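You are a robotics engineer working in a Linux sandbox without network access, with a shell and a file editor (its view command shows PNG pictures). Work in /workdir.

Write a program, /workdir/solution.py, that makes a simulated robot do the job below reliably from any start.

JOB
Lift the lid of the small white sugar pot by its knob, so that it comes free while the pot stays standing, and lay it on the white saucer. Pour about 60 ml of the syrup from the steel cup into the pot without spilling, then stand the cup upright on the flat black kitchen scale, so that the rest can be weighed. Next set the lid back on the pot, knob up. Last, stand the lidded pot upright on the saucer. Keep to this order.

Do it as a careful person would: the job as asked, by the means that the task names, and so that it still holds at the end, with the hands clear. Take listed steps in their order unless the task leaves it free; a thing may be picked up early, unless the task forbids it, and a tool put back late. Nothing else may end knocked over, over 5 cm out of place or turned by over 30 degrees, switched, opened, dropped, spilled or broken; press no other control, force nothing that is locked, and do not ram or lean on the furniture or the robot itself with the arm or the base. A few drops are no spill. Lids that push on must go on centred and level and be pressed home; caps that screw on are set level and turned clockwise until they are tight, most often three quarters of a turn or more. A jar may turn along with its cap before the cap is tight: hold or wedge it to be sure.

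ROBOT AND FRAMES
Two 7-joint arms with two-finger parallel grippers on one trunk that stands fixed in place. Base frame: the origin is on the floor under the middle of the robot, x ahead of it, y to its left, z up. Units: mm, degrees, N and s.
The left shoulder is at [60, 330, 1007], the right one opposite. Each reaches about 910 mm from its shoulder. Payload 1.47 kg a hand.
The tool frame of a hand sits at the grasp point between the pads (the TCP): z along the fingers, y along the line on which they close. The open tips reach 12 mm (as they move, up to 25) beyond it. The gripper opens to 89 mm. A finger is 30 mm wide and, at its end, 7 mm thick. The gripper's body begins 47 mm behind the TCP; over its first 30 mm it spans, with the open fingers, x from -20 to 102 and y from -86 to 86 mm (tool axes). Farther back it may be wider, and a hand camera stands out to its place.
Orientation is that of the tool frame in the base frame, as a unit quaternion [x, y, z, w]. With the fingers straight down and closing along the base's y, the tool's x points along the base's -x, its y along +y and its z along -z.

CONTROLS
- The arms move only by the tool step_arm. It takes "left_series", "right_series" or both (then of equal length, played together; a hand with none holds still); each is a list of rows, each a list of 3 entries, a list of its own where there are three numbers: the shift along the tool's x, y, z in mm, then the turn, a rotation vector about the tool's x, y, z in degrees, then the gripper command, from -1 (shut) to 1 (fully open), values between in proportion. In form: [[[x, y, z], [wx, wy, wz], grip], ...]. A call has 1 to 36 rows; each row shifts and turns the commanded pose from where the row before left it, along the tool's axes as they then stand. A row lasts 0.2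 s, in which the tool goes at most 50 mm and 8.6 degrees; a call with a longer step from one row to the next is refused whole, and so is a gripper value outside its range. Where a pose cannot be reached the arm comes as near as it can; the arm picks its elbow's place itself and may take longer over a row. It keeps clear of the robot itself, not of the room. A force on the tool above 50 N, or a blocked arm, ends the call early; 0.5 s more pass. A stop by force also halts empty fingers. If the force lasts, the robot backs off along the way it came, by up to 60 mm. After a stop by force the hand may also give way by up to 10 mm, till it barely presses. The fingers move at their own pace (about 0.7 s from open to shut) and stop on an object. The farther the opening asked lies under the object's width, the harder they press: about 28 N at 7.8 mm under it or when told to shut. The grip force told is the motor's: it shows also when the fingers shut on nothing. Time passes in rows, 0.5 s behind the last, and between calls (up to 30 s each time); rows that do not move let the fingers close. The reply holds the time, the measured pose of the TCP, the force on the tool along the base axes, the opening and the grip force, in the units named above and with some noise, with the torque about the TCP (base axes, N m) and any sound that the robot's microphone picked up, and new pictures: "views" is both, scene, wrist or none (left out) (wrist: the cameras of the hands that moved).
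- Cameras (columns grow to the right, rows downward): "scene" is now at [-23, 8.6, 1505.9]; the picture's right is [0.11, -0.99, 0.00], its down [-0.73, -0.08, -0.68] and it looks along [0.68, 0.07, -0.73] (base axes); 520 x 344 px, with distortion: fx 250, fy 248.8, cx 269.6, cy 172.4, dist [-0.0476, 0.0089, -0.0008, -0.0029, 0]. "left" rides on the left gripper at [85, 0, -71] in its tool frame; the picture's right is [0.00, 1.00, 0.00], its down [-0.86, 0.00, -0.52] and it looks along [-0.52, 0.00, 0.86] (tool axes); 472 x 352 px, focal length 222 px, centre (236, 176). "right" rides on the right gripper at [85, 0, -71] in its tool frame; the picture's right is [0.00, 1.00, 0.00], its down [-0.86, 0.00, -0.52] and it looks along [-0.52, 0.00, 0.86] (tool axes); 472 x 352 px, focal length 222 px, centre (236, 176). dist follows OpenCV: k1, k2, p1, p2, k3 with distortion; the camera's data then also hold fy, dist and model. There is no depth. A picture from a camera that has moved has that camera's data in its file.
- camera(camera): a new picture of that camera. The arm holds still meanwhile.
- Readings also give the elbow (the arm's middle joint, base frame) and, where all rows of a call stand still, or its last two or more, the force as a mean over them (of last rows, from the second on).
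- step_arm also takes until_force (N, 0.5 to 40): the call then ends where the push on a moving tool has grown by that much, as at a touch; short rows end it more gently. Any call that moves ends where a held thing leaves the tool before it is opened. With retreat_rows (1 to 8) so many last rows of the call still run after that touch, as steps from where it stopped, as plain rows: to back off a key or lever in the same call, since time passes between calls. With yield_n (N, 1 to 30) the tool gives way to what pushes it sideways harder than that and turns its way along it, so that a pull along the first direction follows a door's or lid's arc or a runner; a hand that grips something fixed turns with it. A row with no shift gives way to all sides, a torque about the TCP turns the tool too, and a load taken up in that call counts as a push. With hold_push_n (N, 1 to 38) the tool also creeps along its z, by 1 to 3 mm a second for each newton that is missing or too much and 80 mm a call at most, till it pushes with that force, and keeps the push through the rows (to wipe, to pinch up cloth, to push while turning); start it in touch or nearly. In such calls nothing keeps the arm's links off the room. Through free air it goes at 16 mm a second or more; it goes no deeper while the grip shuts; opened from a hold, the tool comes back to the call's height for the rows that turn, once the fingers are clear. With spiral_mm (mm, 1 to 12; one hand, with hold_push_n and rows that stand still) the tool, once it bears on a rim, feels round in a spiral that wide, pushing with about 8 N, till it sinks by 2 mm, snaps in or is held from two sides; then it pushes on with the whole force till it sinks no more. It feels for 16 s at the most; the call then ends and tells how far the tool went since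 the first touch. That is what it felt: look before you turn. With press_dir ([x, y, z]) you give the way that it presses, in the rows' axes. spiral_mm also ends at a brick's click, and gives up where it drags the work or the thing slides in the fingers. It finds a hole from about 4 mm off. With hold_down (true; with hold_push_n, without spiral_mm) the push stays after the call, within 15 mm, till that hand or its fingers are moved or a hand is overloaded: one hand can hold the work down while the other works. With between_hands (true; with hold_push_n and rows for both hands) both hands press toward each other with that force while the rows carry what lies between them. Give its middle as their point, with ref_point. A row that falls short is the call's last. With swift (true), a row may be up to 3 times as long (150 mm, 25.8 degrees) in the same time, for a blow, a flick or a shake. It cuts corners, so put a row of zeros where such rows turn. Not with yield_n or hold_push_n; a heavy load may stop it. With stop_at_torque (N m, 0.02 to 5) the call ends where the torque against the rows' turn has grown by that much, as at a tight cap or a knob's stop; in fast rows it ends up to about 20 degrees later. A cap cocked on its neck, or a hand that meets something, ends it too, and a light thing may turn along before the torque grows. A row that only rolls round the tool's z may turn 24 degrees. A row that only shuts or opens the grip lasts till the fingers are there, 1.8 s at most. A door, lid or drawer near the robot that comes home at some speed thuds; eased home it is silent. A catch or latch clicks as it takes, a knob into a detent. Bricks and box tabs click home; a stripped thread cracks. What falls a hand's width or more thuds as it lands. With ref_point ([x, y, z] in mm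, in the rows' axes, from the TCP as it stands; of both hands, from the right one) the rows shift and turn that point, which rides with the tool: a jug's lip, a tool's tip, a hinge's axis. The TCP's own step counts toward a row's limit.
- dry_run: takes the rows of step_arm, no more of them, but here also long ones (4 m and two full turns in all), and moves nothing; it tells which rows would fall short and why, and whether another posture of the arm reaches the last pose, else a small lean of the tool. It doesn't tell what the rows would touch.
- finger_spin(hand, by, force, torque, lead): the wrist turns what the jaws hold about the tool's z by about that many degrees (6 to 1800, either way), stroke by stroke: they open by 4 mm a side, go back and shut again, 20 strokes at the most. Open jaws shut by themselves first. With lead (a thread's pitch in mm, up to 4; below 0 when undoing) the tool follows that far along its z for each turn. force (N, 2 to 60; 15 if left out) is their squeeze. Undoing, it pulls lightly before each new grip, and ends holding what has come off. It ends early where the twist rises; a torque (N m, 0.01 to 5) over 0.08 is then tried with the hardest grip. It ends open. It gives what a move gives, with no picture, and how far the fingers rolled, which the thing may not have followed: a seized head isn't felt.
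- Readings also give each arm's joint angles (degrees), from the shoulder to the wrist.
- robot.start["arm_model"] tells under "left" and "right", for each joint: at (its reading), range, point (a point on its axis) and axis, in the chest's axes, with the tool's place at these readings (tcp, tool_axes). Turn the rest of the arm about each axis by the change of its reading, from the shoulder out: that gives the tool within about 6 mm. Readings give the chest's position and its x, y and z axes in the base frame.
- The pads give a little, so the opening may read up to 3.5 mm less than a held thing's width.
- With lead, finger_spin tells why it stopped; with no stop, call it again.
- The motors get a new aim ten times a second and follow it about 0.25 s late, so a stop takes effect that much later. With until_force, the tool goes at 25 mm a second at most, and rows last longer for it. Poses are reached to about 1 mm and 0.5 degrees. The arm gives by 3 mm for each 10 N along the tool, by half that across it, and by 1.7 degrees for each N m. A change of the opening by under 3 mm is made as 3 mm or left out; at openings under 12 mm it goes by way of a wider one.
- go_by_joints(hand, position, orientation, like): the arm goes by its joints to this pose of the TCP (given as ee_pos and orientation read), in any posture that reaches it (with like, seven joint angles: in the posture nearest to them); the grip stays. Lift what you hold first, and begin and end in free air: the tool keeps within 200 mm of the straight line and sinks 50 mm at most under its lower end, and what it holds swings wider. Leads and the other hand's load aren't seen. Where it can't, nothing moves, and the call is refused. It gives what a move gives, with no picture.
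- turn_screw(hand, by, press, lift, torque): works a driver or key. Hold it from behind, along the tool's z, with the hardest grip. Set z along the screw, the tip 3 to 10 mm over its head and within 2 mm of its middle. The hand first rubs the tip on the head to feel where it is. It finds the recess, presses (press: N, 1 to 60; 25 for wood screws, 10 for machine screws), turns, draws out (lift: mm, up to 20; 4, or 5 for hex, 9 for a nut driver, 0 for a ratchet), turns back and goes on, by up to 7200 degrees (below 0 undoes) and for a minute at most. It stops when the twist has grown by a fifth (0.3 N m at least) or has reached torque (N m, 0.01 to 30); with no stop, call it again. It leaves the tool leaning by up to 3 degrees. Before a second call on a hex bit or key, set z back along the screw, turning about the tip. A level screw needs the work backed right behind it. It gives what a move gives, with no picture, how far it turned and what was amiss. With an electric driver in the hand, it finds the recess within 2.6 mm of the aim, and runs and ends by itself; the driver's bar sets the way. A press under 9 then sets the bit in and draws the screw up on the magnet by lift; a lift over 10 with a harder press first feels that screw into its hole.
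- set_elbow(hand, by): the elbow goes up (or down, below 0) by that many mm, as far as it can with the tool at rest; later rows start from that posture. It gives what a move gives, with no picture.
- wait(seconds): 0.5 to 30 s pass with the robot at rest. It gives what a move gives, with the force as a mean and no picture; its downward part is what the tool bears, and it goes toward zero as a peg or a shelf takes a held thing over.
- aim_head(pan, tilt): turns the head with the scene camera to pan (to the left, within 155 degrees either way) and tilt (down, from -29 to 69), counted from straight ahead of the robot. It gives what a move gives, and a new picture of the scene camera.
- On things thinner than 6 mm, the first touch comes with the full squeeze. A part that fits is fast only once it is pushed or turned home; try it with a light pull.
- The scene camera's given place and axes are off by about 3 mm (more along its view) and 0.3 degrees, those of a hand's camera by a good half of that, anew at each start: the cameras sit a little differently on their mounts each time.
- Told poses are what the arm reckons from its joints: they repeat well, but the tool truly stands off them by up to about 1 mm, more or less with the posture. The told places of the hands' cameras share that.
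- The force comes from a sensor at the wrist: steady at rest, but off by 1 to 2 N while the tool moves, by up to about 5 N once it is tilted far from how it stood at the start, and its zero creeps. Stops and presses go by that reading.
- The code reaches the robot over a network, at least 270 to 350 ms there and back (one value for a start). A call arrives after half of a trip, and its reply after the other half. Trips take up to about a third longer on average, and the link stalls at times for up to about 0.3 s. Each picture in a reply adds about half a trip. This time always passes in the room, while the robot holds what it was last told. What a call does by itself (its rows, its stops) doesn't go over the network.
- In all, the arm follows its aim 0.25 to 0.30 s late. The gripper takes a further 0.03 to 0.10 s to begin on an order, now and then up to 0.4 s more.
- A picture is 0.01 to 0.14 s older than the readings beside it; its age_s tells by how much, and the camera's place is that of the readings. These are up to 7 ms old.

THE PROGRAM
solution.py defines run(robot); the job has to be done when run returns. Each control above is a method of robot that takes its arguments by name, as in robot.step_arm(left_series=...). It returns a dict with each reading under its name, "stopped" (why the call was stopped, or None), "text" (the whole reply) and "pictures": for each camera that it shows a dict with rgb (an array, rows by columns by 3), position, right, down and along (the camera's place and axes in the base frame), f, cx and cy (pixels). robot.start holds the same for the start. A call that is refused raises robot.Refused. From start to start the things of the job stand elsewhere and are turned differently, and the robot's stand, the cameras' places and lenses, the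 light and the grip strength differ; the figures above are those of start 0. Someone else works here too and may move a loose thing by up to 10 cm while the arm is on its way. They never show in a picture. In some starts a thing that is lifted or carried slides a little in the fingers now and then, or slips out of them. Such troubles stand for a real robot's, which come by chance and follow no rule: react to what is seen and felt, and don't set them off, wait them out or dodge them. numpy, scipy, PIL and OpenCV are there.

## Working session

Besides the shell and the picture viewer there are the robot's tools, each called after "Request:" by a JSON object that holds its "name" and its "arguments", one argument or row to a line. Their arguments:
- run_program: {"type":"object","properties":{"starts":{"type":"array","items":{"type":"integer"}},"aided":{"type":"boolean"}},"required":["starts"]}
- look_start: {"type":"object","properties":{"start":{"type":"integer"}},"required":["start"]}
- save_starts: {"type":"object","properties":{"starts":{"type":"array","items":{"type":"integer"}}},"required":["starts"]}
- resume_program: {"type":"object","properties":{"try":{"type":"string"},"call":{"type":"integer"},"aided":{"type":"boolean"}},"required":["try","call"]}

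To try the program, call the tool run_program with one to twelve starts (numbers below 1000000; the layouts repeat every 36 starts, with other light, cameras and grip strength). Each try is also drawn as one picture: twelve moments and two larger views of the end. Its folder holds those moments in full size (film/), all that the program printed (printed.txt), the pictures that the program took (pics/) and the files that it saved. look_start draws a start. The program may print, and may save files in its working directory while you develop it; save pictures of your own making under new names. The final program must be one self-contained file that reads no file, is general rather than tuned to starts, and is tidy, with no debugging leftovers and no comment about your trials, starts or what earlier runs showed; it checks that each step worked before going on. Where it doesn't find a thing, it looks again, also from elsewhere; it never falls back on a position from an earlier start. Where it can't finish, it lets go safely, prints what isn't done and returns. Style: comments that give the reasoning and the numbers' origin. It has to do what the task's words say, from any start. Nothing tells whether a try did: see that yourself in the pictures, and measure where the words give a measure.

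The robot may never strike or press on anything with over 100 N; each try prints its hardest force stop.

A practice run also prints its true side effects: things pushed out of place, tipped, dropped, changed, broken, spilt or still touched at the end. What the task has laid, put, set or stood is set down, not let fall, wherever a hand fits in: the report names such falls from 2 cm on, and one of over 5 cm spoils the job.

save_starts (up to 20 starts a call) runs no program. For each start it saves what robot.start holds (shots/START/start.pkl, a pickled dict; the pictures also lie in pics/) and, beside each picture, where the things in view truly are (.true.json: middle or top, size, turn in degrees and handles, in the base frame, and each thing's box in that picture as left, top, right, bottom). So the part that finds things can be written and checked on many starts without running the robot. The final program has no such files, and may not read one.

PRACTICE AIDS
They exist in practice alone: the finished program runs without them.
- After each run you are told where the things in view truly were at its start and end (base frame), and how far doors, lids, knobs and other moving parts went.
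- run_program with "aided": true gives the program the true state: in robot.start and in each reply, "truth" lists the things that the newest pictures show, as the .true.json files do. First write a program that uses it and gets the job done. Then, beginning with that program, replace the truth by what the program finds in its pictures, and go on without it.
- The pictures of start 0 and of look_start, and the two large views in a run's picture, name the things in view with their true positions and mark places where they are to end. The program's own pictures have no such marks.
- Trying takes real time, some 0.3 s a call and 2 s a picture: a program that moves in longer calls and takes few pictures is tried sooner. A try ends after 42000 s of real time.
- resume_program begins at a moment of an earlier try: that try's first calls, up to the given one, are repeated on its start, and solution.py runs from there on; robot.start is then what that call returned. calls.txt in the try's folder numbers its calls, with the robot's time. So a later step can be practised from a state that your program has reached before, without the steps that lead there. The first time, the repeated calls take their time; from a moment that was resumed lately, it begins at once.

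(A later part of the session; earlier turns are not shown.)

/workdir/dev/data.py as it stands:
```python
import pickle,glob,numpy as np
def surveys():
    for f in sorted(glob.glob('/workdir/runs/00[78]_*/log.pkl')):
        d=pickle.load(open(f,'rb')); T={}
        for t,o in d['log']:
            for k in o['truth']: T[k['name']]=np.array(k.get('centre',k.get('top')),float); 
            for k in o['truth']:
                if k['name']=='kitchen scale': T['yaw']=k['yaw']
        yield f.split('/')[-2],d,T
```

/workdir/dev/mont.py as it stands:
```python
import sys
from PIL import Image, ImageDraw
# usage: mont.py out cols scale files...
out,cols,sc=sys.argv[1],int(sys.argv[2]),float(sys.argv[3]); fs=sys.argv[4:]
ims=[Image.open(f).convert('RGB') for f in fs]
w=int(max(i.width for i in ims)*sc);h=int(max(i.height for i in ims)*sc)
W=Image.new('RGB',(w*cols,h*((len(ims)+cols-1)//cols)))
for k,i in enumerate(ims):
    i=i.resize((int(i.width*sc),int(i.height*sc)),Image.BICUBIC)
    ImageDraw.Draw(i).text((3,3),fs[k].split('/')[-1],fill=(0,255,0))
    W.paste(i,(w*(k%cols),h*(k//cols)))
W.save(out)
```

```bash
cd /workdir/dev; cat p5_job.py dev_tail.py
```

```text
# ---------------------------------------------------------------- the job

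WANTED = 60.0    # ml
SURE = 0.55      # from close by, the true outline scores over 0.7 and other edges under 0.5
MOVED = 130.0    # how far around its last place a thing is looked for: it may be moved by 10 cm


class Job:
    def __init__(self, robot):
        self.robot = robot
        self.hands = [Hand(robot, "left"), Hand(robot, "right")]
        self.shapes = {"pot": LIDDED_POT, "saucer": SAUCER, "cup": CUP, "scale": SCALE, "lid": LID}
        self.poses = {}    # of the things that stand on their own; the lid on the pot has none
        self.pan_offset = np.zeros(3)
        self.full = self.left_over = None    # syrup in the cup, at first and at the last look

    # -- knowing where things are

    def overview(self, names, rounds=((8, -5, 10), (35, 45, 40), (-15, -30, -20))):
        """Finds things on the whole counter with all three cameras, turning them on if need be."""
        missing = list(names)
        for pan, *headings in rounds:
            for hand, heading in zip(self.hands, headings):
                hand.travel(hand.raised(heading))
            views = [View(self.robot.aim_head(pan=pan, tilt=42)["pictures"]["scene"])]
            views += [hand.view() for hand in self.hands]
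            for name in list(missing):
                middle = np.array([520.0, 130.0, COUNTER_Z])    # with 620 mm, all that is in reach
                for score, pose in search(views, self.shapes[name], middle, 620, 8):
                    taken = any(apart(pose, p) < 60 for n, p in self.poses.items()
                                if n not in missing and n != "lid")
                    if score > 0.44 and not taken:    # from afar all scores are lower
                        self.poses[name] = pose
                        missing.remove(name)
                        break
            if not missing:
                return
        raise Trouble("not found: " + ", ".join(missing))

    def masked_view(self, hand):
        view = hand.view()
        if hand.grasp:
            view.hide(hand.grasp.body_at(hand.pose))
        return view

    def spot(self, view, name, need=0.6):
        """Looks for a thing at its last place, then around it. Tells how far it is off, or None."""
        shape, last = self.shapes[name], self.poses[name]
        start = last if shape is SCALE else last * [1, 1, 1, 0]
        pose, score, _ = settle(view, shape, start, 7, need)
        if score < 0.7:
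            score, pose = max([(score, pose)] + search([view], shape, last[:3], MOVED, 4),
                              key=lambda f: f[0])
        if score < SURE:
            return None
        self.poses[name] = pose
        return apart(pose, last)

    def find(self, hand, name, pose_for):
        """Looks at a thing from ever farther back until it shows; pose_for gives the hand's pose."""
        for back in (120, 220):
            for _ in range(3):
                hand.travel(backed(pose_for(self.poses[name]), back))
                view = hand.view()
                off = self.spot(view, name)
                if off is None:
                    break
                if off < 25:    # else look again from straight above
                    return view
        raise Trouble(f"the {name} isn't where it was")

    def look_at(self, hand, name):
        def pose_for(pose):
            pitch = next((p for p in range(25, 60, 5) if hand.spare_reach(over(pose, p)) > 10), 60)
            return over(pose, pitch)

        def over(pose, pitch):
            height = self.shapes[name].height + (90 if name == "scale" else 20)    # it's large
            return pose[:3] + height * UP, aimed(hand.heading_to(pose), pitch)

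        view = self.find(hand, name, pose_for)
        if name == "scale":
            self.pan_offset = SCALE.pan(view, self.poses[name]) - self.poses[name][:3]

    def pan(self):
        return self.poses["scale"][:3] + self.pan_offset * FLAT + SCALE_HEIGHT * UP

    def lift_needed(self, points, margin, but=()):
        """How far the points must rise to clear the counter and the things by margin."""
        lid = [(LID_R, 13), (22, 21), (10, LID_HEIGHT)]
        steps = {"pot": [(POT_BELLY_R, 45), (42, 52), (39, POT_HEIGHT)], "lid": lid,
                 "saucer": [(SAUCER_R, SAUCER_HEIGHT + 1)], "cup": [(CUP_R, CUP_HEIGHT)],
                 "scale": [(135, SCALE_HEIGHT + 3)]}    # each thing as discs of (radius, top)
        if self.shapes["pot"] is LIDDED_POT:
            steps["pot"] += [(r, z + LID_ON_POT) for r, z in lid]
        floor = np.full(len(points), COUNTER_Z)
        for name, pose in self.poses.items():
            if name not in but:
                distance = np.hypot(*(points[:, :2] - pose[:2]).T)
                for radius, top in steps[name]:
                    floor = np.maximum(floor, (pose[2] + top) * (distance < radius + margin))
        return float((floor + margin - points[:, 2]).max())

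    # -- taking, carrying and setting down

    def use(self, hand):
        for other in self.hands:
            if other is not hand:
                other.park()
        return hand

    def free_heading(self, hand, grasp, name, foot):
        """(cost, heading) of the best way to reach in for a thing; the cost is inf if none is."""
        options = []
        for off in (0, 15, -15, 30, -30, 45, -45, 60, -60):
            heading = hand.heading_to(foot) + off
            pose = grasp.pose(foot, heading)
            points = hand_points(OPEN) @ pose[1].T
            way = np.concatenate([points + backed(pose, d)[0] for d in (0, 20, 40)])
            room = sum(self.lift_needed(way, m, name) <= 0 for m in (3, 6, 10))
            cost = reach_cost(hand, [pose, (pose[0] + 35 * UP, pose[1])]) + abs(off) / 10
            options.append((cost + (np.inf, 20, 6, 0)[room], heading))
        return min(options)

    def take(self, hand, name, grasp_for, rise=0.0, last_look=45):
        """Closes the hand on a thing, looking at it again on the way in and before the fingers shut.

        grasp_for gives the grasp and heading for a place; rise is the held part's height on it.
        """
        for _ in range(4):
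            grasp, heading = grasp_for(self.poses[name][:3] + rise * UP)
            planned = self.poses[name]

            def pose_for(pose):
                return grasp.pose(pose[:3] + rise * UP, heading)

            self.find(hand, name, pose_for)
            if apart(planned, self.poses[name]) > 25:
                continue
            for back, speed, slack in ((last_look, 20, 8), (0, 4, 4)):
                touched = hand.move([backed(pose_for(self.poses[name]), back)], speed,
                                    touch=None if back else 6)
                off = self.spot(hand.view(), name, 0.45)
                if touched or off is None or off > slack:
                    hand.move([backed(hand.pose, 110 - back)], 20)
                    break
            else:
                if off > 1:
                    hand.move([pose_for(self.poses[name])], 2)
                hand.grip(-1.0)
                if abs(hand.width - grasp.width) > 5:
                    self.let_go(hand)
                    continue
                foot = self.poses[name][:3] + rise * UP
                side = hand.pose[1][:, 1]    # the fingers have centred it between them
                grasp.learn(hand.pose, foot - side * (side @ (foot - grasp.thing_at(hand.pose)[0])))
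                hand.grasp = grasp
                return
        raise Trouble(f"couldn't take the {grasp.name}")

    def carry(self, hand, goal, heading, speed=18.0):
        """Takes the held thing to over goal, upright and only as high as the things under it ask,
        so that it doesn't fall far if it slips."""
        grasp = hand.grasp
        foot, frame = grasp.thing_at(hand.pose)
        start = azimuth_of(frame[:, 0])
        shares = np.linspace(0, 1, int(apart(foot, goal) / 8) + 2)
        feet = (foot + shares[:, None] * (goal[:3] - foot)) * FLAT
        headings = start + shares * ((heading - start + 180) % 360 - 180)
        heights = np.array([self.lift_needed(grasp.points_at(grasp.pose(f, h)), 11)
                            for f, h in zip(feet, headings)])
        heights[-1] = max(heights[-1], goal[2])
        # Rise and sink at 45 degrees, and begin one step before an obstacle.
        gaps = np.linalg.norm(feet[:, None] - feet, axis=-1)
        heights = (heights - np.maximum(gaps - 9, 0)).max(1)
        hand.move([grasp.pose(f + z * UP, h) for f, z, h in zip(feet, heights, headings)], speed, 4)

    def bring(self, hand, name, goal_for, short, speed=18.0):
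        """Carries the held thing toward another until that shows, and is where it was expected.

        It looks from short mm before goal_for(), as the load hides what is under it; if that
        fails, from higher and farther back. Gives the heading to go on with.
        """
        for back, up in ((short, 0), (short + 50, 70), (short + 60, 150)):
            for _ in range(3):
                goal = goal_for()
                heading = hand.heading_to(goal)
                self.carry(hand, goal - back * toward(heading) + up * UP, heading, speed)
                off = self.spot(self.masked_view(hand), name, 0.25 if name == "scale" else 0.4)
                if off is None:
                    break
                if off < 15:
                    return heading
        raise Trouble(f"the {name} isn't where it was")

    def lower(self, hand, goal, heading):
        """Lowers the held thing until it touches; tells how high over goal that is (None: no touch)."""
        foot, _ = hand.grasp.thing_at(hand.pose)
        if foot[2] > goal[2] + 14:
            hand.move([hand.grasp.pose(goal + 12 * UP, heading)], 8)
        if not hand.move([hand.grasp.pose(goal - 5 * UP, heading)], 1.5, touch=3.5):
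            return None
        return hand.grasp.thing_at(hand.pose)[0][2] - goal[2]

    def let_go(self, hand):
        hand.grasp = None
        hand.grip(1.0)
        hand.move([backed(hand.pose, 25)], 8)
        hand.move([backed(hand.pose, 95)], 25)

    def put(self, hand, name, goal, heading, tolerance):
        """Stands the held thing at goal, and lets go only if it rests at the right height."""
        self.carry(hand, goal, heading, 10)
        over = self.lower(hand, goal, heading)
        if over is None or abs(over) > tolerance:
            raise Trouble(f"the {hand.grasp.name} doesn't come to rest where it should")
        self.poses[name] = np.append(hand.grasp.thing_at(hand.pose)[0][:2], [goal[2], 0])
        self.let_go(hand)

    def transfer_plan(self, make_grasp, name, foot, goal, hands=None):
        """The hand, grasp and heading that suit both ends of a transfer best."""
        options = []
        for hand, pitch in itertools.product(hands or self.hands, range(25, 60, 5)):
            grasp = make_grasp(pitch)
            cost, heading = self.free_heading(hand, grasp, name, foot)
            end = grasp.pose(goal + 25 * UP, hand.heading_to(goal))
            options.append((cost + reach_cost(hand, [end]) + pitch / 2, hand, grasp, heading))
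        cost, *plan = min(options, key=lambda o: o[0])
        if not np.isfinite(cost):
            raise Trouble(f"the {grasp.name} is out of reach")
        return plan

    # -- the lid

    def held_lid_shift(self, hand):
        """Measures the lid in the hand; tells how far it is from where it was thought to be."""
        foot, _ = hand.grasp.thing_at(hand.pose)
        pose, score, _ = settle(hand.view(), LID_EDGE, np.append(foot, 0), 6, 0.3)
        return hand.grasp.learn(hand.pose, pose[:3]) if score > 0.4 else 0.0

    def lid_to_saucer(self):
        def seat():
            return self.poses["saucer"][:3] + LID_ON_SAUCER * UP

        name, rise = ("lid", 0.0) if "lid" in self.poses else ("pot", LID_ON_POT)
        own = (name,)
        hand = self.use(self.transfer_plan(knob_grasp, own, self.poses[name][:3] + rise * UP, seat())[0])
        self.look_at(hand, "saucer")
        self.take(hand, name, lambda foot: self.transfer_plan(knob_grasp, own, foot, seat(), [hand])[1:],
                  rise)
        self.poses.pop("lid", None)
        self.shapes["pot"] = OPEN_POT
        heading = self.bring(hand, "saucer", seat, 0)
        self.held_lid_shift(hand)
        self.put(hand, "lid", seat(), heading, 6)
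        view = hand.view()
        if self.spot(view, "lid") is None or self.spot(view, "saucer") is None:
            raise Trouble("the lid isn't to be seen on the saucer")
        if apart(self.poses["lid"], self.poses["saucer"]) > 20:
            raise Trouble("the lid isn't in the middle of the saucer")
        self.look_at(hand, "pot")

    def lid_to_pot(self):
        def seat():
            return self.poses["pot"][:3] + LID_ON_POT * UP

        own = ("lid", "saucer")
        hand = self.use(self.transfer_plan(knob_grasp, own, self.poses["lid"][:3], seat())[0])
        self.look_at(hand, "pot")
        self.take(hand, "lid", lambda foot: self.transfer_plan(knob_grasp, own, foot, seat(), [hand])[1:])
        del self.poses["lid"]
        for _ in range(3):
            heading = self.bring(hand, "pot", lambda: seat() + 18 * UP, 75)
            self.held_lid_shift(hand)
            self.carry(hand, seat(), heading, 10)
            over = self.lower(hand, seat(), heading)
            if over is not None and over < 2.5:    # on the rim it would stand 7 mm higher
                break
        else:
            raise Trouble("the lid doesn't sink into the pot")
        self.shapes["pot"] = LIDDED_POT
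        self.let_go(hand)
        if self.spot(hand.view(), "pot") is None:
            raise Trouble("the lid isn't to be seen on the pot")

    # -- the pot

    def pot_to_saucer(self):
        def seat():
            return self.poses["saucer"][:3] + WELL_Z * UP

        own = ("pot",)
        hand = self.use(self.transfer_plan(pot_grasp, own, self.poses["pot"][:3], seat())[0])
        self.look_at(hand, "saucer")
        self.take(hand, "pot", lambda foot: self.transfer_plan(pot_grasp, own, foot, seat(), [hand])[1:],
                  last_look=30)
        del self.poses["pot"]
        heading = self.bring(hand, "saucer", seat, 55, 14)
        self.put(hand, "pot", seat(), heading, 8)
        view = hand.view()
        if self.spot(view, "pot") is None or self.spot(view, "saucer") is None:
            raise Trouble("the pot isn't to be seen on the saucer")
        if apart(self.poses["pot"], self.poses["saucer"]) > 12:
            raise Trouble("the pot isn't in the middle of the saucer")

    # -- the cup

    def pour_pose(self, grasp, way, tilt, onset):
        """The hand's pose at a tilt; way is (heading, azimuth toward which the cup tilts).

        The cup starts upright beside the pot and leans in, so that well before the onset of the
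        flow its lip is 6 mm short of the pot's middle: the stream clings back by about that.
        It is always as low as clears the pot by 8 mm.
        """
        heading, azimuth = way
        d = toward(azimuth)
        lean = turn(tilt * np.cross(UP, d))
        back = np.interp(tilt, [0, onset - 14], [POT_BELLY_R + 14, 6])
        foot = self.poses["pot"][:3] - back * d - lean @ (CUP_R * d + CUP_HEIGHT * UP)
        lift = self.lift_needed(grasp.points_at(grasp.pose(foot, heading, lean)), 8, ("cup",))
        return grasp.pose(foot + lift * UP, heading, lean)

    def pour_ways(self, hand, grasp, cup):
        """Ways to pour as (cost, way), best first.

        The cup tilts some 50 degrees off the hand's heading. Straight ahead would cost much
        reach; straight to the side, the syrup would run over the lower finger.
        """
        pot, ways = self.poses["pot"], []
        for side, slant, off in itertools.product((1, -1), (50, 58, 35), span(40, 20)):
            azimuth = hand.heading_to(pot) + side * 90 + off
            way = azimuth - side * slant, azimuth
            poses = [self.pour_pose(grasp, way, t, 50) for t in (0, 20, 36, 52, 70)]
            start = grasp.thing_at(poses[0])[0]
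            lip = grasp.body_at(poses[3])[:20, 2].min()
            # Lifting the cup across the pot, to it or on to the scale, is best avoided.
            crossings = sum(passes(start, end, pot, 90) for end in (cup, self.pan()))
            cost = (reach_cost(hand, poses) + abs(slant - 50) / 3 + abs(off) / 8 + 8 * crossings
                    + (lip - COUNTER_Z - 85) / 3)
            ways.append((cost, way))
        return sorted(w for w in ways if np.isfinite(w[0]))

    def cup_plan(self, cup, hands):
        """The hand, grasp and heading for the cup, tried out dry as far as the scale."""
        options = []
        for hand, pitch in itertools.product(hands, (45, 38, 52, 58, 64)):
            grasp = cup_grasp(pitch)
            cost, heading = self.free_heading(hand, grasp, ("cup",), cup)
            end = grasp.pose(self.pan() + 15 * UP, hand.heading_to(self.pan()))
            cost += reach_cost(hand, [end]) + abs(pitch - 45) / 2
            if np.isfinite(cost):
                options += [(cost + c, hand, grasp, heading, way, end)
                            for c, way in self.pour_ways(hand, grasp, cup)[:2]]
        for _, hand, grasp, heading, way, end in sorted(options, key=lambda o: o[0])[:8]:
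            at_cup = grasp.pose(cup, heading)
            tilts = [self.pour_pose(grasp, way, t, 50) for t in (0, 20, 36, 52, 70, 36, 0)]
            if hand.can_follow([backed(at_cup, 120), at_cup, *tilts, end]):
                return hand, grasp, heading
        raise Trouble("no arm reaches the cup, the pot and the scale")

    def read_held_cup(self, hand):
        """Measures the nearly upright cup in the hand, and the syrup in it."""
        for _ in range(3):
            self.robot.wait(seconds=1.0)    # the surface comes to rest
            foot, frame = hand.grasp.thing_at(hand.pose)
            rim, axis, depth, *scores = read_cup(hand.view(), foot + CUP_HEIGHT * frame[:, 2])
            if min(scores) < 0.4:
                continue
            hand.grasp.learn(hand.pose, rim - CUP_HEIGHT * axis, axis)
            if axis[2] > np.cos(np.radians(4)):
                self.left_over = volume_at(depth)
                return
            self.carry(hand, foot, azimuth_of(frame[:, 0]))    # rights it
        raise Trouble("the syrup's level can't be read")

    def still_in_place(self, hand):
        """Whether the tilted cup sits in the fingers as before, and the pot under it."""
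        view = self.masked_view(hand)
        foot, frame = hand.grasp.thing_at(hand.pose)
        rim = foot + CUP_HEIGHT * frame[:, 2]
        seen, score = find_rim(view, rim, frame[:, 2], 3)
        pose, pot_score, _ = settle(view, OPEN_POT, self.poses["pot"] * [1, 1, 1, 0], 7, 0.4)
        return (score > 0.4 and np.linalg.norm(seen - rim) < 2 and pot_score > 0.4
                and apart(pose, self.poses["pot"]) < 7)

    def tip(self, hand, way, last_tilt):
        """Tilts the cup to last_tilt and back, checking on the way. Tells whether it got there."""
        grasp, onset = hand.grasp, tilt_keeping(self.left_over)

        def lean(start, end, speed, spin):
            tilts = np.linspace(start, end, int(abs(end - start) / 2) + 2)[1:]
            hand.move([self.pour_pose(grasp, way, t, onset) for t in tilts], speed, spin)

        tilt, fine = onset - 7, True
        lean(0, tilt, 12, 3)
        # About 3 degrees (15 ml) between two looks, slowly, so that the stream stays thin.
        for goal in np.linspace(onset, last_tilt, int((last_tilt - onset) / 3) + 2)[1:]:
            fine = self.still_in_place(hand)
            if not fine:
                break
            lean(tilt, goal, 4, 0.7)
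            tilt = goal
        if fine:
            self.robot.wait(seconds=4.0)    # the stream runs out
        lean(tilt, onset - 10, 10, 4)
        self.robot.wait(seconds=1.5)        # the last drop falls while the lip is over the pot
        lean(onset - 10, 0, 12, 3)
        return fine

    def pour(self, hand):
        """Pours to a little under the amount, reads the level, and tops up by what is missing."""
        bias, way = 0.0, None
        for _ in range(8):
            if way is None:
                ways = self.pour_ways(hand, hand.grasp, hand.grasp.thing_at(hand.pose)[0])
                way = next((w for _, w in ways[:6] if hand.can_follow(
                    [self.pour_pose(hand.grasp, w, t, 50) for t in (0, 20, 36, 52, 70)])), None)
                if way is None:
                    raise Trouble("the pot is out of reach for pouring")
            start = hand.grasp.thing_at(self.pour_pose(hand.grasp, way, 0, 50))[0]
            self.carry(hand, start, way[0], 14)
            off = self.spot(self.masked_view(hand), "pot", 0.4)
            if off is None:
                self.bring(hand, "pot", lambda: self.poses["pot"][:3] + 30 * UP, 110, 14)
            if off is None or off > 6:
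                way = None
                continue
            self.read_held_cup(hand)
            first = self.full is None
            if first:
                self.full = self.left_over
            rest = max(self.full - WANTED, 0)
            last_tilt = tilt_keeping(rest + (3 if first else 0)) + bias
            got_there = self.tip(hand, way, last_tilt)
            self.read_held_cup(hand)
            if self.left_over < rest + 3.5:
                return
            if got_there:    # what is left tells how far the tilt is off the model
                bias = float(np.clip(last_tilt - tilt_keeping(self.left_over), -3, 4))
        raise Trouble("the pouring doesn't get done")

    def cup_steps(self):
        hand = self.use(self.cup_plan(self.poses["cup"][:3], self.hands)[0])
        self.look_at(hand, "scale")
        self.take(hand, "cup", lambda foot: self.cup_plan(foot, [hand])[1:], last_look=60)
        del self.poses["cup"]
        self.pour(hand)
        heading = self.bring(hand, "scale", self.pan, 0, 14)
        self.read_held_cup(hand)
        self.put(hand, "cup", self.pan(), heading, 6)
        self.look_at(hand, "scale")

    def work(self):
        for hand, heading in zip(self.hands, (-5, 10)):
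            hand.unfold(heading)
        self.overview(["cup", "saucer", "scale", "pot"])
        self.lid_to_saucer()
        self.cup_steps()
        self.lid_to_pot()
        self.pot_to_saucer()
        for hand in self.hands:
            hand.park()


def reach_cost(hand, poses):
    """Nothing for poses well within reach, growing as the arm gets stretched."""
    spare = min(hand.spare_reach(pose) for pose in poses)
    return max(0.0, 35 - spare) if spare > 3 else np.inf


def passes(a, b, point, distance):
    """Whether the straight way from a to b comes within distance of point."""
    return min(apart(p, point) for p in np.linspace(a[:2], b[:2], 30)) < distance


def run(robot):
    Job(robot).work()


# ---- dev logging only
import time as _time, functools as _ft
np.set_printoptions(precision=1, suppress=True, linewidth=200)
_T = {'t': 0, 'truth': {}, 'n': 0, 'pic': 0}
_NAMES = {'pot': 'sugar bowl', 'lid': 'sugar bowl lid', 'cup': 'steel grounds cup', 'saucer': 'saucer', 'scale': 'kitchen scale', 'sugar pot': 'sugar bowl'}
def _tr(name):
    t = _T['truth'].get(_NAMES.get(name))
    return '' if not t else f" T{[int(v) for v in t['centre'][:2]]+[int(t['foot_top_z'][0])]}t{t['tilt']}"
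def _log(*a): print(f"{_T['t']:.0f}s c{_T['n']} p{_T['pic']}", *a)
class _Spy:
    def __init__(s, r): s._r = r; s.start = r.start; s.Refused = r.Refused
    def __getattr__(s, k):
        f = getattr(s._r, k)
        def g(**kw):
            o = f(**kw); _T['n'] += 1; _T['t'] = o.get('t', _T['t']); _T['pic'] += len(o.get('pictures') or {})
            for t in o.get('truth') or []: _T['truth'][t['name']] = t
            if o.get('stopped') and 'as much as' not in o['stopped']: _log('STOP', o['text'][:0], o['stopped'])
            if k == 'dry_run' and 'short' in o['text']: _log('dry', o['text'][:200])
            for key in o:
                if 'sound' in key or 'heard' in key: _log('SOUND', key, o[key])
            for h in ('left', 'right'):
                if h + '_elbow' in o and o[h + '_elbow'][2] < 1090: _log('LOW ELBOW', h, o[h + '_elbow'])
            return o
        return g
def _wrap(cls, name, fmt):
    f = getattr(cls, name) if cls else globals()[name]
    def g(*a, **k):
        r = f(*a, **k)
        m = fmt(r, *a, **k)
        if m: _log(name, m)
        return r
    setattr(cls, name, g) if cls else globals().__setitem__(name, g)
_S = {}
_wrap(None, 'settle', lambda r, v, sh, p, slack, need=.6: _S.__setitem__('l', _S.get('l', []) + [r]))
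def _sp(r, s, v, name, need=.6):
    l = _S.pop('l', []); i = max(range(len(l)), key=lambda i: l[i][1]) if l else 0
    m = [x for x in l if np.array_equal(x[0], s.poses[name])] or l[-1:]
    return f"{name} off {r if r is None else round(r,1)} {s.poses[name]} sc {m[0][1]:.2f} seen {m[0][2]:.2f}" + _tr(name)
_wrap(Job, 'spot', _sp)
_wrap(Job, 'overview', lambda r, s, *a, **k: (_S.clear(), str(s.poses))[1])
_wrap(Job, 'lower', lambda r, s, h, g, hd: f"{h.grasp.name} over {r if r is None else round(r,1)} dxy {(h.grasp.thing_at(h.pose)[0]-g)[:2]} F {h.reply[h.side+'_wrist_force']} w {h.width}")
_wrap(Job, 'take', lambda r, s, h, *a, **k: f"{h.side} {h.grasp.name} w {h.width} gf {h.reply[h.side+'_gripper_force']} pitch {np.degrees(np.arccos(-h.pose[1][2,2])):.0f} spare {h.spare_reach(h.pose):.0f} q {h.reply[h.side+'_joint angles']} mount {h.mount_error}")
_wrap(Job, 'held_lid_shift', lambda r, s, h: f"{r} sc {_S['l'][-1][1]:.2f} swell {_S['l'][-1][0][3]:.1f} foot {h.grasp.thing_at(h.pose)[0]}" + _tr('lid'))
_wrap(None, 'read_cup', lambda r, v, rim: f"shift {r[0]-rim} tilt {np.degrees(r[1][:2])} depth {r[2]:.1f} V {volume_at(r[2]):.1f} sc {r[3]:.2f} {r[4]:.2f}" + _tr('cup'))
_wrap(None, 'find_rim', lambda r, v, rim, ax, slack: _S.__setitem__('rim', f"rim {np.linalg.norm(r[0]-rim):.1f} sc {r[1]:.2f} tilt {np.degrees(np.arccos(ax[2])):.1f}"))
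_wrap(Job, 'still_in_place', lambda r, s, h: f"{r} {_S['rim']} pot {apart(_S['l'][-1][0], s.poses['pot']):.1f} sc {_S['l'][-1][1]:.2f} lip z {h.grasp.body_at(h.pose)[:20,2].min():.0f} q6 {h.reply[h.side+'_joint angles'][5]}" + _tr('cup'))
_wrap(Job, 'tip', lambda r, s, h, way, t: f"{r} way {np.array(way)} radial {h.heading_to(s.poses['pot']):.0f} to {t:.1f}")
_ti = Trouble.__init__
Trouble.__init__ = lambda s, *a: (_ti(s, *a), _log('TROUBLE', *a))[0]
_run = run
def run(robot):
    import io, contextlib, traceback
    buf = io.StringIO()
    with contextlib.redirect_stdout(buf):
        try: _run(_Spy(robot))
        except Exception: print(traceback.format_exc())
    open('dev.log', 'w').write(buf.getvalue())
    for l in buf.getvalue().splitlines():
        if 'TROUBLE' in l or not l[:1].isdigit(): print(l[:150])
```

```bash
cd /workdir; ls runs runs/009_start0 runs/009_start0/pics; cat runs/009_start0/dev.log | cut -c1-220 | tail -90
```

```text
runs:
003_start0
004_start0
005_start0
006_start0
007_start34
007_start37
008_start38
008_start40
008_start43
008_start44
008_start45
008_start48
008_start55
008_start57
008_start60
008_start62
008_start65
008_start68
009_start0

runs/009_start0:
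calls.txt
dev.log
film
film.png
pics
printed.txt
solution.py

runs/009_start0/pics:
000_left.json
000_left.png
000_right.json
000_right.png
000_scene.json
000_scene.png
006_scene.json
006_scene.png
007_left.json
007_left.png
008_right.json
008_right.png
012_left.json
012_left.png
015_left.json
015_left.png
017_left.json
017_left.png
020_left.json
020_left.png
024_left.json
024_left.png
025_left.json
025_left.png
034_left.json
034_left.png
036_left.json
036_left.png
040_left.json
040_left.png
043_left.json
043_left.png
046_left.json
046_left.png
049_left.json
049_left.png
054_left.json
054_left.png
056_left.json
056_left.png
059_left.json
059_left.png
061_left.json
061_left.png
064_left.json
064_left.png
066_left.json
066_left.png
075_left.json
075_left.png
078_left.json
078_left.png
080_left.json
080_left.png
089_left.json
089_left.png
091_left.json
091_left.png
093_left.json
093_left.png
096_left.json
096_left.png
098_left.json
098_left.png
102_left.json
102_left.png
103_left.json
103_left.png
109_left.json
109_left.png
110_left.json
110_left.png
119_left.json
119_left.png
121_left.json
121_left.png
123_left.json
123_left.png
125_left.json
125_left.png
128_left.json
128_left.png
131_left.json
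131_left.png
134_left.json
134_left.png
136_left.json
136_left.png
139_left.json
139_left.png
141_left.json
141_left.png
144_left.json
144_left.png
147_left.json
147_left.png
149_left.json
149_left.png
152_left.json
152_left.png
11s c7 p3 overview {'cup': array([ 530.5, -119.4,  900. ,   -1.2]), 'saucer': array([537.4, 367. , 900. ,  -0.1]), 'scale': array([ 535.4, -272.9,  900. ,    0.1]), 'pot': array([580.5,  99.4, 900. ,  -0.8])}
24s c10 p4 spot saucer off 0.9 [536.5 367.1 900.   -0.4] sc 0.93 seen 1.00 T[536, 367, 900]t0
28s c12 p5 spot pot off 1.2 [579.8 100.4 900.    1.1] sc 0.86 seen 1.00 T[580, 100, 900]t0
31s c14 p6 spot pot off 0.7 [580.3  99.9 900.   -0.3] sc 0.84 seen 1.00 T[580, 100, 900]t0
35s c16 p7 spot pot off 0.3 [580.1 100.1 900.   -0.5] sc 0.70 seen 1.00 T[580, 100, 900]t0
37s c17 p7 take left lid w 19.5 gf 28.4 pitch 25 spare 211 q [11.8, 0.8, 12.1, 118.5, -0.2, 35.5, -0.2] mount [ 0.5 -0.2 -0.6]
42s c19 p8 spot saucer off 0.3 [536.7 366.9 900.   -0.5] sc 0.94 seen 0.72 T[536, 367, 900]t0
42s c20 p9 held_lid_shift 0.6008078820623064 sc 0.92 swell -0.9 foot [536.3 367.1 931.6] T[536, 367, 931]t0
48s c23 p9 lower lid over 0.3 dxy [0.7 0.3] F [-0.3, -0.4, 0.4] w 19.5
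54s c27 p10 spot lid off 0.8 [536.7 367.  906.   -0.6] sc 0.86 seen 1.00 T[537, 367, 906]t0
54s c27 p10 spot saucer off 0.5 [536.2 366.8 900.   -0.3] sc 0.95 seen 1.00 T[536, 367, 900]t0
58s c29 p11 spot pot off 0.1 [580. 100. 900.   3.] sc 0.94 seen 1.00 T[580, 100, 900]t0
62s c32 p12 spot scale off 8.6 [ 527.5 -269.2  900.    -0.1] sc 0.91 seen 1.00 T[530, -270, 900]t0
67s c35 p13 spot cup off 0.7 [ 530.8 -120.   900.    -0.9] sc 0.96 seen 1.00 T[531, -120, 900]t0
69s c37 p14 spot cup off 0.2 [ 531.  -120.   900.    -0.1] sc 0.97 seen 1.00 T[531, -120, 900]t0
74s c39 p15 spot cup off 0.3 [ 531.3 -120.1  900.    -0.3] sc 0.98 seen 0.50 T[531, -120, 900]t0
77s c40 p15 take left cup w 71.7 gf 27.5 pitch 45 spare 219 q [31.0, 16.3, 10.1, 119.1, -25.5, 0.0, 21.1] mount [ 0.5 -0.2 -0.6]
82s c43 p16 spot pot off 1.8 [581.8 100.3 900.    3. ] sc 0.78 seen 0.95 T[580, 100, 900]t0
84s c45 p17 read_cup shift [0.6 1.  0.6] tilt [0. 1.] depth 36.8 V 148.7 sc 0.97 0.85 T[541, 13, 916]t1
90s c47 p18 still_in_place True rim 0.9 sc 0.96 tilt 41.1 pot 1.2 sc 0.69 lip z 1012 q6 25.4 T[557, 44, 943]t41
95s c49 p19 still_in_place True rim 1.3 sc 0.96 tilt 51.1 pot 1.7 sc 0.57 lip z 1000 q6 26.3 T[555, 43, 941]t51
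97s c51 p20 still_in_place True rim 0.9 sc 0.97 tilt 54.3 pot 2.2 sc 0.53 lip z 997 q6 28.1 T[556, 44, 942]t55
100s c53 p21 still_in_place True rim 1.1 sc 0.96 tilt 56.7 pot 2.5 sc 0.51 lip z 997 q6 29.8 T[556, 44, 944]t57
116s c58 p21 tip True way [16.2 66.2] radial -24 to 59.7
118s c60 p22 read_cup shift [0.  0.2 0.1] tilt [0.7 0.2] depth 54.5 V 89.0 sc 0.97 0.95 T[543, 12, 907]t0
125s c62 p23 spot scale off 0.9 [ 527.9 -268.4  900.    -0.2] sc 0.93 seen 0.53 T[530, -270, 900]t0
127s c64 p24 read_cup shift [-1.3  1.2 -0.4] tilt [-0.2  0.5] depth 53.6 V 91.9 sc 0.96 0.90 T[509, -268, 931]t0
134s c66 p24 lower cup over 0.2 dxy [ 0.4 -0.8] F [-0.3, 0.1, 0.0] w 71.7
141s c71 p25 spot scale off 1.2 [ 527.4 -269.5  900.    -0.1] sc 0.95 seen 1.00 T[530, -270, 900]t0
145s c73 p26 spot pot off 1.5 [581.6  98.8 900.   -0.2] sc 0.93 seen 1.00 T[580, 100, 900]t0
148s c75 p27 spot lid off 0.3 [537.  367.1 906.   -0.7] sc 0.86 seen 1.00 T[537, 367, 906]t0
151s c77 p28 spot lid off 0.3 [537.3 367.  906.   -0.3] sc 0.96 seen 1.00 T[537, 367, 906]t0
155s c79 p29 spot lid off 0.2 [537.4 367.2 906.   -0.1] sc 0.83 seen 1.00 T[537, 367, 906]t0
157s c80 p29 take left lid w 19.5 gf 28.2 pitch 25 spare 316 q [-7.7, -12.3, 3.2, 141.8, 2.1, 25.3, -1.7] mount [ 0.5 -0.2 -0.6]
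162s c82 p30 spot pot off 1.8 [582.8  97.4 900.   -3. ] sc 0.81 seen 0.97 T[580, 100, 900]t0
162s c83 p31 held_lid_shift 1.1085150017398746 sc 0.73 swell 0.0 foot [513.3 129.6 975.3] T[513, 129, 975]t1
169s c86 p31 lower lid over 7.1 dxy [-0.4  0.3] F [-0.5, 0.0, 0.7] w 19.5
171s c88 p32 spot pot off 4.5 [579.2 100.1 900.   -3. ] sc 0.89 seen 0.88 T[580, 100, 900]t0
171s c89 p33 held_lid_shift 0.6466225140990645 sc 0.77 swell 0.2 foot [514.4 127.6 975.9] T[515, 128, 976]t1
180s c92 p33 lower lid over -0.2 dxy [ 0.3 -0.4] F [-0.4, -0.5, 1.1] w 19.5
186s c96 p34 spot pot off 0.5 [579.7 100.1 900.    1.2] sc 0.89 seen 1.00 T[580, 100, 900]t0
189s c98 p35 spot saucer off 0.4 [536.3 367.2 900.   -0.4] sc 0.90 seen 1.00 T[536, 367, 900]t0
193s c100 p36 spot pot off 0.5 [579.2 100.2 900.   -0.1] sc 0.93 seen 1.00 T[580, 100, 900]t0
195s c102 p37 spot pot off 0.7 [579.9 100.2 900.    0. ] sc 0.73 seen 1.00 T[580, 100, 900]t0
198s c104 p38 spot pot off None [579.9 100.2 900.    0. ] sc 0.34 seen 0.85 T[580, 100, 900]t0
203s c107 p39 spot pot off 0.8 [579.1 100.1 900.   -0.2] sc 0.94 seen 1.00 T[580, 100, 900]t0
206s c109 p40 spot pot off 1.2 [580.2 100.  900.   -0.2] sc 0.72 seen 1.00 T[580, 100, 900]t0
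209s c111 p41 spot pot off None [580.2 100.  900.   -0.2] sc 0.37 seen 0.68 T[580, 100, 900]t0
214s c114 p42 spot pot off 1.0 [579.2 100.3 900.   -0.2] sc 0.93 seen 1.00 T[580, 100, 900]t0
217s c116 p43 spot pot off 1.0 [580.2 100.1 900.   -0.1] sc 0.65 seen 1.00 T[580, 100, 900]t0
220s c118 p44 spot pot off None [580.2 100.1 900.   -0.1] sc 0.40 seen 0.69 T[580, 100, 900]t0
225s c121 p45 spot pot off 1.2 [579.  100.4 900.   -0.1] sc 0.92 seen 1.00 T[580, 100, 900]t0
228s c123 p46 spot pot off 0.2 [579.1 100.5 900.   -0.8] sc 0.72 seen 1.00 T[580, 100, 900]t0
232s c125 p47 spot pot off None [579.1 100.5 900.   -0.8] sc 0.41 seen 0.70 T[580, 100, 900]t0
235s c126 p47 TROUBLE couldn't take the sugar pot
Traceback (most recent call last):
  File "solution.py", line 1175, in run
    try: _run(_Spy(robot))
         ~~~~^^^^^^^^^^^^^
  File "solution.py", line 1118, in run
    Job(robot).work()
    ~~~~~~~~~~~~~~~^^
  File "solution.py", line 1101, in work
    self.pot_to_saucer()
    ~~~~~~~~~~~~~~~~~~^^
  File "solution.py", line 936, in pot_to_saucer
    self.take(hand, "pot", lambda foot: self.transfer_plan(pot_grasp, own, foot, seat(), [hand])[1:],
    ~~~~~~~~~^^^^^^^^^^^^^^^^^^^^^^^^^^^^^^^^^^^^^^^^^^^^^^^^^^^^^^^^^^^^^^^^^^^^^^^^^^^^^^^^^^^^^^^^
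  File "solution.py", line 1148, in g
    r = f(*a, **k)
  File "solution.py", line 800, in take
    raise Trouble(f"couldn't take the {grasp.name}")
<run_path>.Trouble: couldn't take the sugar pot
```

```bash
cd /workdir; P=runs/009_start0/pics; python3 dev/mont.py /tmp/a.png 3 1.3 $P/119_left.png $P/121_left.png $P/123_left.png $P/125_left.png $P/089_left.png $P/091_left.png; cat runs/009_start0/calls.txt | sed -n 85,126p | cut -c1-120
```

```text
85 166.9 s step_arm
86 169.2 s step_arm
87 171.4 s step_arm
88 171.8 s camera
89 172.3 s camera
90 175.4 s step_arm
91 176.5 s step_arm
92 179.9 s step_arm
93 181.8 s step_arm
94 183.8 s step_arm
95 186.0 s step_arm
96 186.3 s camera
97 189.4 s step_arm
98 189.7 s camera
99 192.6 s step_arm
100 193.0 s camera
101 195.4 s step_arm
102 195.8 s camera
103 198.5 s step_arm
104 198.8 s camera
105 202.2 s step_arm
106 203.3 s step_arm
107 203.7 s camera
108 206.2 s step_arm
109 206.5 s camera
110 209.2 s step_arm
111 209.5 s camera
112 213.0 s step_arm
113 214.1 s step_arm
114 214.5 s camera
115 217.0 s step_arm
116 217.3 s camera
117 220.4 s step_arm
118 220.8 s camera
119 224.1 s step_arm
120 225.2 s step_arm
121 225.5 s camera
122 228.1 s step_arm
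123 228.3 s camera
124 231.5 s step_arm
125 231.8 s camera
126 235.1 s step_arm
```

View /tmp/a.png

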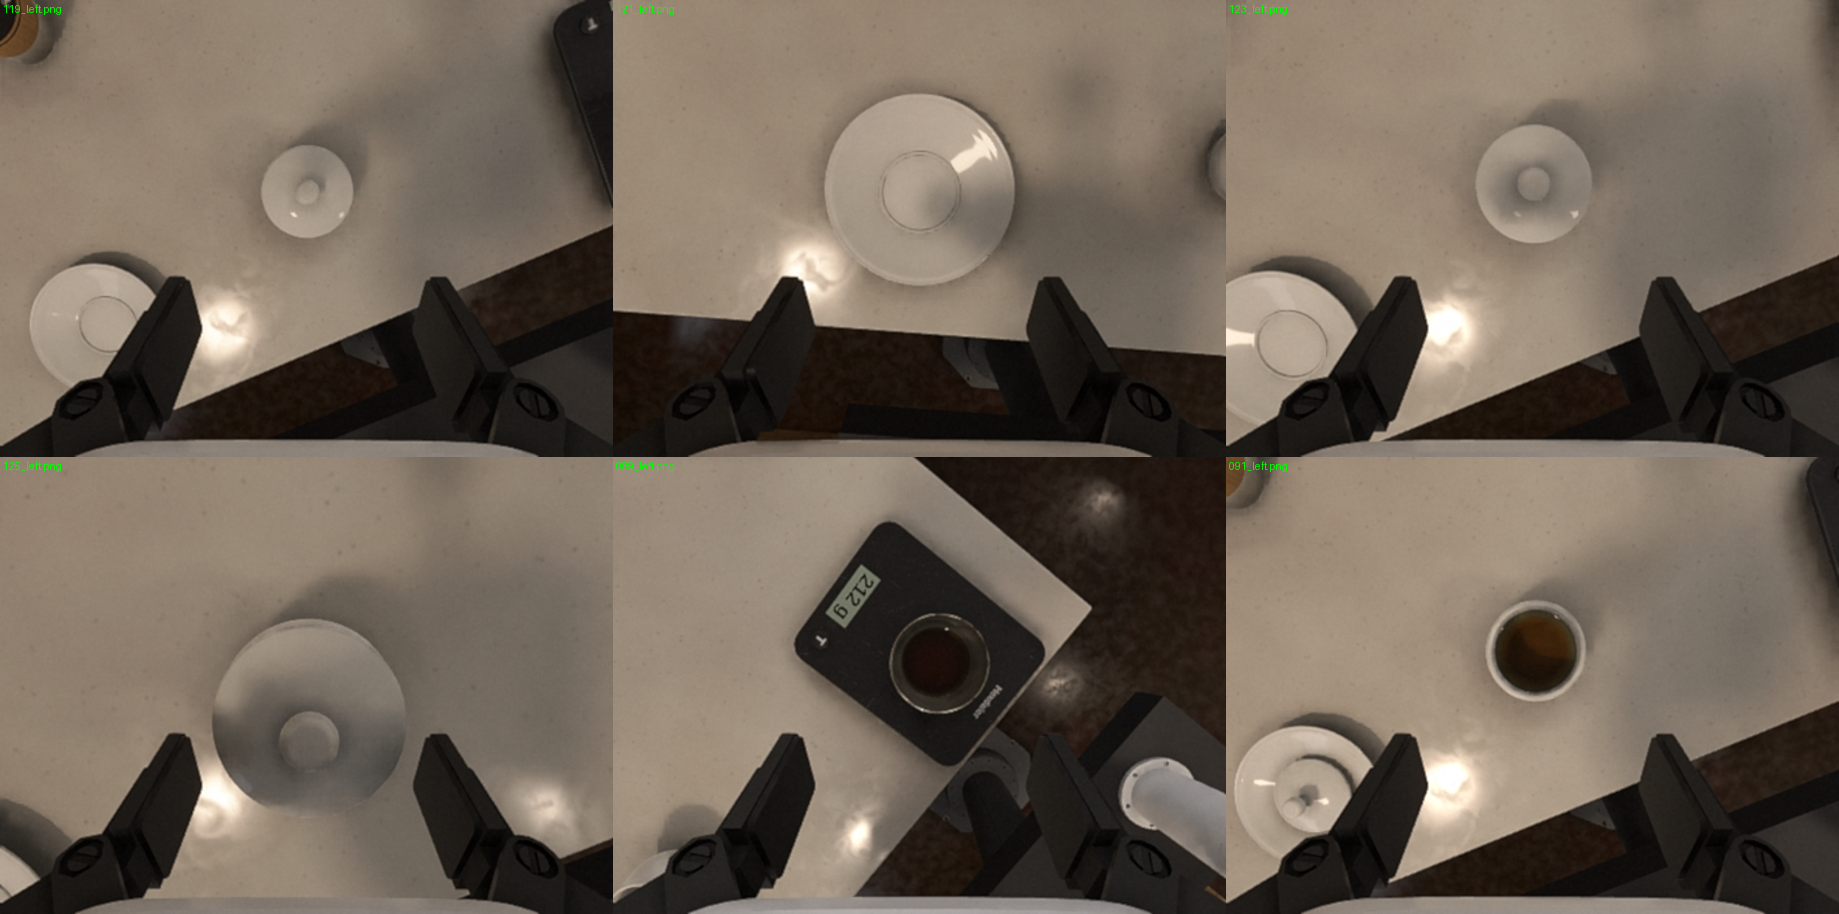

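```bash
cd /workdir; P=runs/009_start0/pics; python3 dev/mont.py /tmp/a.png 3 1.3 $P/128_left.png $P/136_left.png $P/020_left.png $P/049_left.png $P/102_left.png $P/061_left.png; cat dev/t5.py dev/vt.py | head -80
```

```text
from data import *; import time
from vt import save
exec(open('p1_head.py').read()+open('p2_see.py').read())
np.set_printoptions(precision=1,suppress=True,linewidth=200)
def draw(v,sh,pose,col=(0,255,0),im=None):
    if im is None:
        im=cv2.resize(v.picture['rgb'],None,fx=2,fy=2,interpolation=cv2.INTER_CUBIC); im[(v.free<.5)&(np.indices(v.free.shape).sum(0)%6==0)]=(0,0,255)
    P,T,W=sh.outline(v,pose[None])
    for (x,y),w in zip(v.project(P[0])*2,W[0]):
        if w: cv2.circle(im,(int(x),int(y)),1,col,-1)
    return im
if __name__=='__main__':
  SH=[(LIDDED_POT,'sugar bowl'),(SAUCER,'saucer'),(CUP,'steel grounds cup')]
  ims=[];E=[]
  for n,d,T in surveys():
    me={c:mount_error([View(o['pictures'][c],OPEN) for t,o in d['log'] if c in o['pictures']]) for c in('left','right')}
    m1={c:mount_error([View(o['pictures'][c],OPEN) for t,o in d['log'] if c in o['pictures']][:1]) for c in('left','right')}
    s=''
    for sh,name in SH:
        for t,o in d['log']:
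            if t==name:
                (c,p),=o['pictures'].items(); v=View(p,OPEN,me[c])
                f=search([v],sh,np.array([*T[name][:2]+[20,30],900]),150,2); e=v.axes[:2,:2]@(f[0][1][:2]-T[name][:2]); s+=f' {e}'; E.append(e)
                if n[-2:] in('44','37') and sh is SAUCER: ims.append(draw(v,sh,f[0][1])[100:600,150:800])
    print(n,s,m1['left']-me['left'],m1['right']-me['right'])
  save(np.hstack(ims)); print(np.mean(E,0),np.std(E,0))
import numpy as np, json, cv2
from PIL import Image
def load(path):
    path=path.replace('.png','').replace('.json','')
    d=json.load(open(path+'.json')); d={k:(np.array(v) if isinstance(v,list) else v) for k,v in d.items()}
    d['rgb']=np.array(Image.open(path+'.png').convert('RGB')); return d
def proj(c,P):
    P=np.asarray(P,float)-c['position']; z=P@c['along']; x=P@c['right']/z; y=P@c['down']/z
    if 'dist' in c:
        k1,k2,p1,p2,k3=c['dist']; r2=x*x+y*y; g=1+k1*r2+k2*r2**2+k3*r2**3
        x,y=x*g+2*p1*x*y+p2*(r2+2*x*x),y*g+p1*(r2+2*y*y)+2*p2*x*y
    return np.stack([c['f']*x+c['cx'],c.get('fy',c['f'])*y+c['cy']],-1)
def sample(c,P):
    uv=(proj(c,P)-0.5).astype(np.float32)
    return cv2.remap(c['rgb'],uv[...,0],uv[...,1],cv2.INTER_CUBIC)
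def sideview(c,xy,w=60,z0=890,z1=1010,s=6,gain=1.6):
    d=np.array([*xy,0])-c['position']; d[2]=0; d/=np.linalg.norm(d); e=np.array([d[1],-d[0],0])
    u,z=np.meshgrid(np.arange(-w,w,1/s),np.arange(z1,z0,-1/s))
    P=np.array([*xy,0])+u[...,None]*e+z[...,None]*np.array([0,0,1.])
    im=np.clip((sample(c,P).astype(float)-30)*gain,0,255).astype(np.uint8).copy()
    for zz in range(z0,z1,10):
        for uu in range(-w,w,10): cv2.circle(im,(int((uu+w)*s),int((z1-zz)*s)),1,(255,0,0),-1)
        cv2.putText(im,str(zz),(0,int((z1-zz)*s)),0,0.4,(0,255,0))
    for uu in range(-w,w,10): cv2.putText(im,str(uu),(int((uu+w)*s)-8,12),0,0.4,(0,255,0))
    return im
def topview(c,xy,z,w=60,s=5,gain=1.6):
    u,v=np.meshgrid(np.arange(w,-w,-1/s),np.arange(w,-w,-1/s))
    P=np.stack([xy[0]+v,xy[1]+u,z+0*u],-1)
    im=np.clip((sample(c,P).astype(float))*gain,0,255).astype(np.uint8).copy()
    for a in range(-w,w,10):
        for b in range(-w,w,10): cv2.circle(im,(int((a+w)*s),int((b+w)*s)),1,(255,0,0),-1)
    return im
def save(im,p='/tmp/a.png'): Image.fromarray(im).save(p)
```

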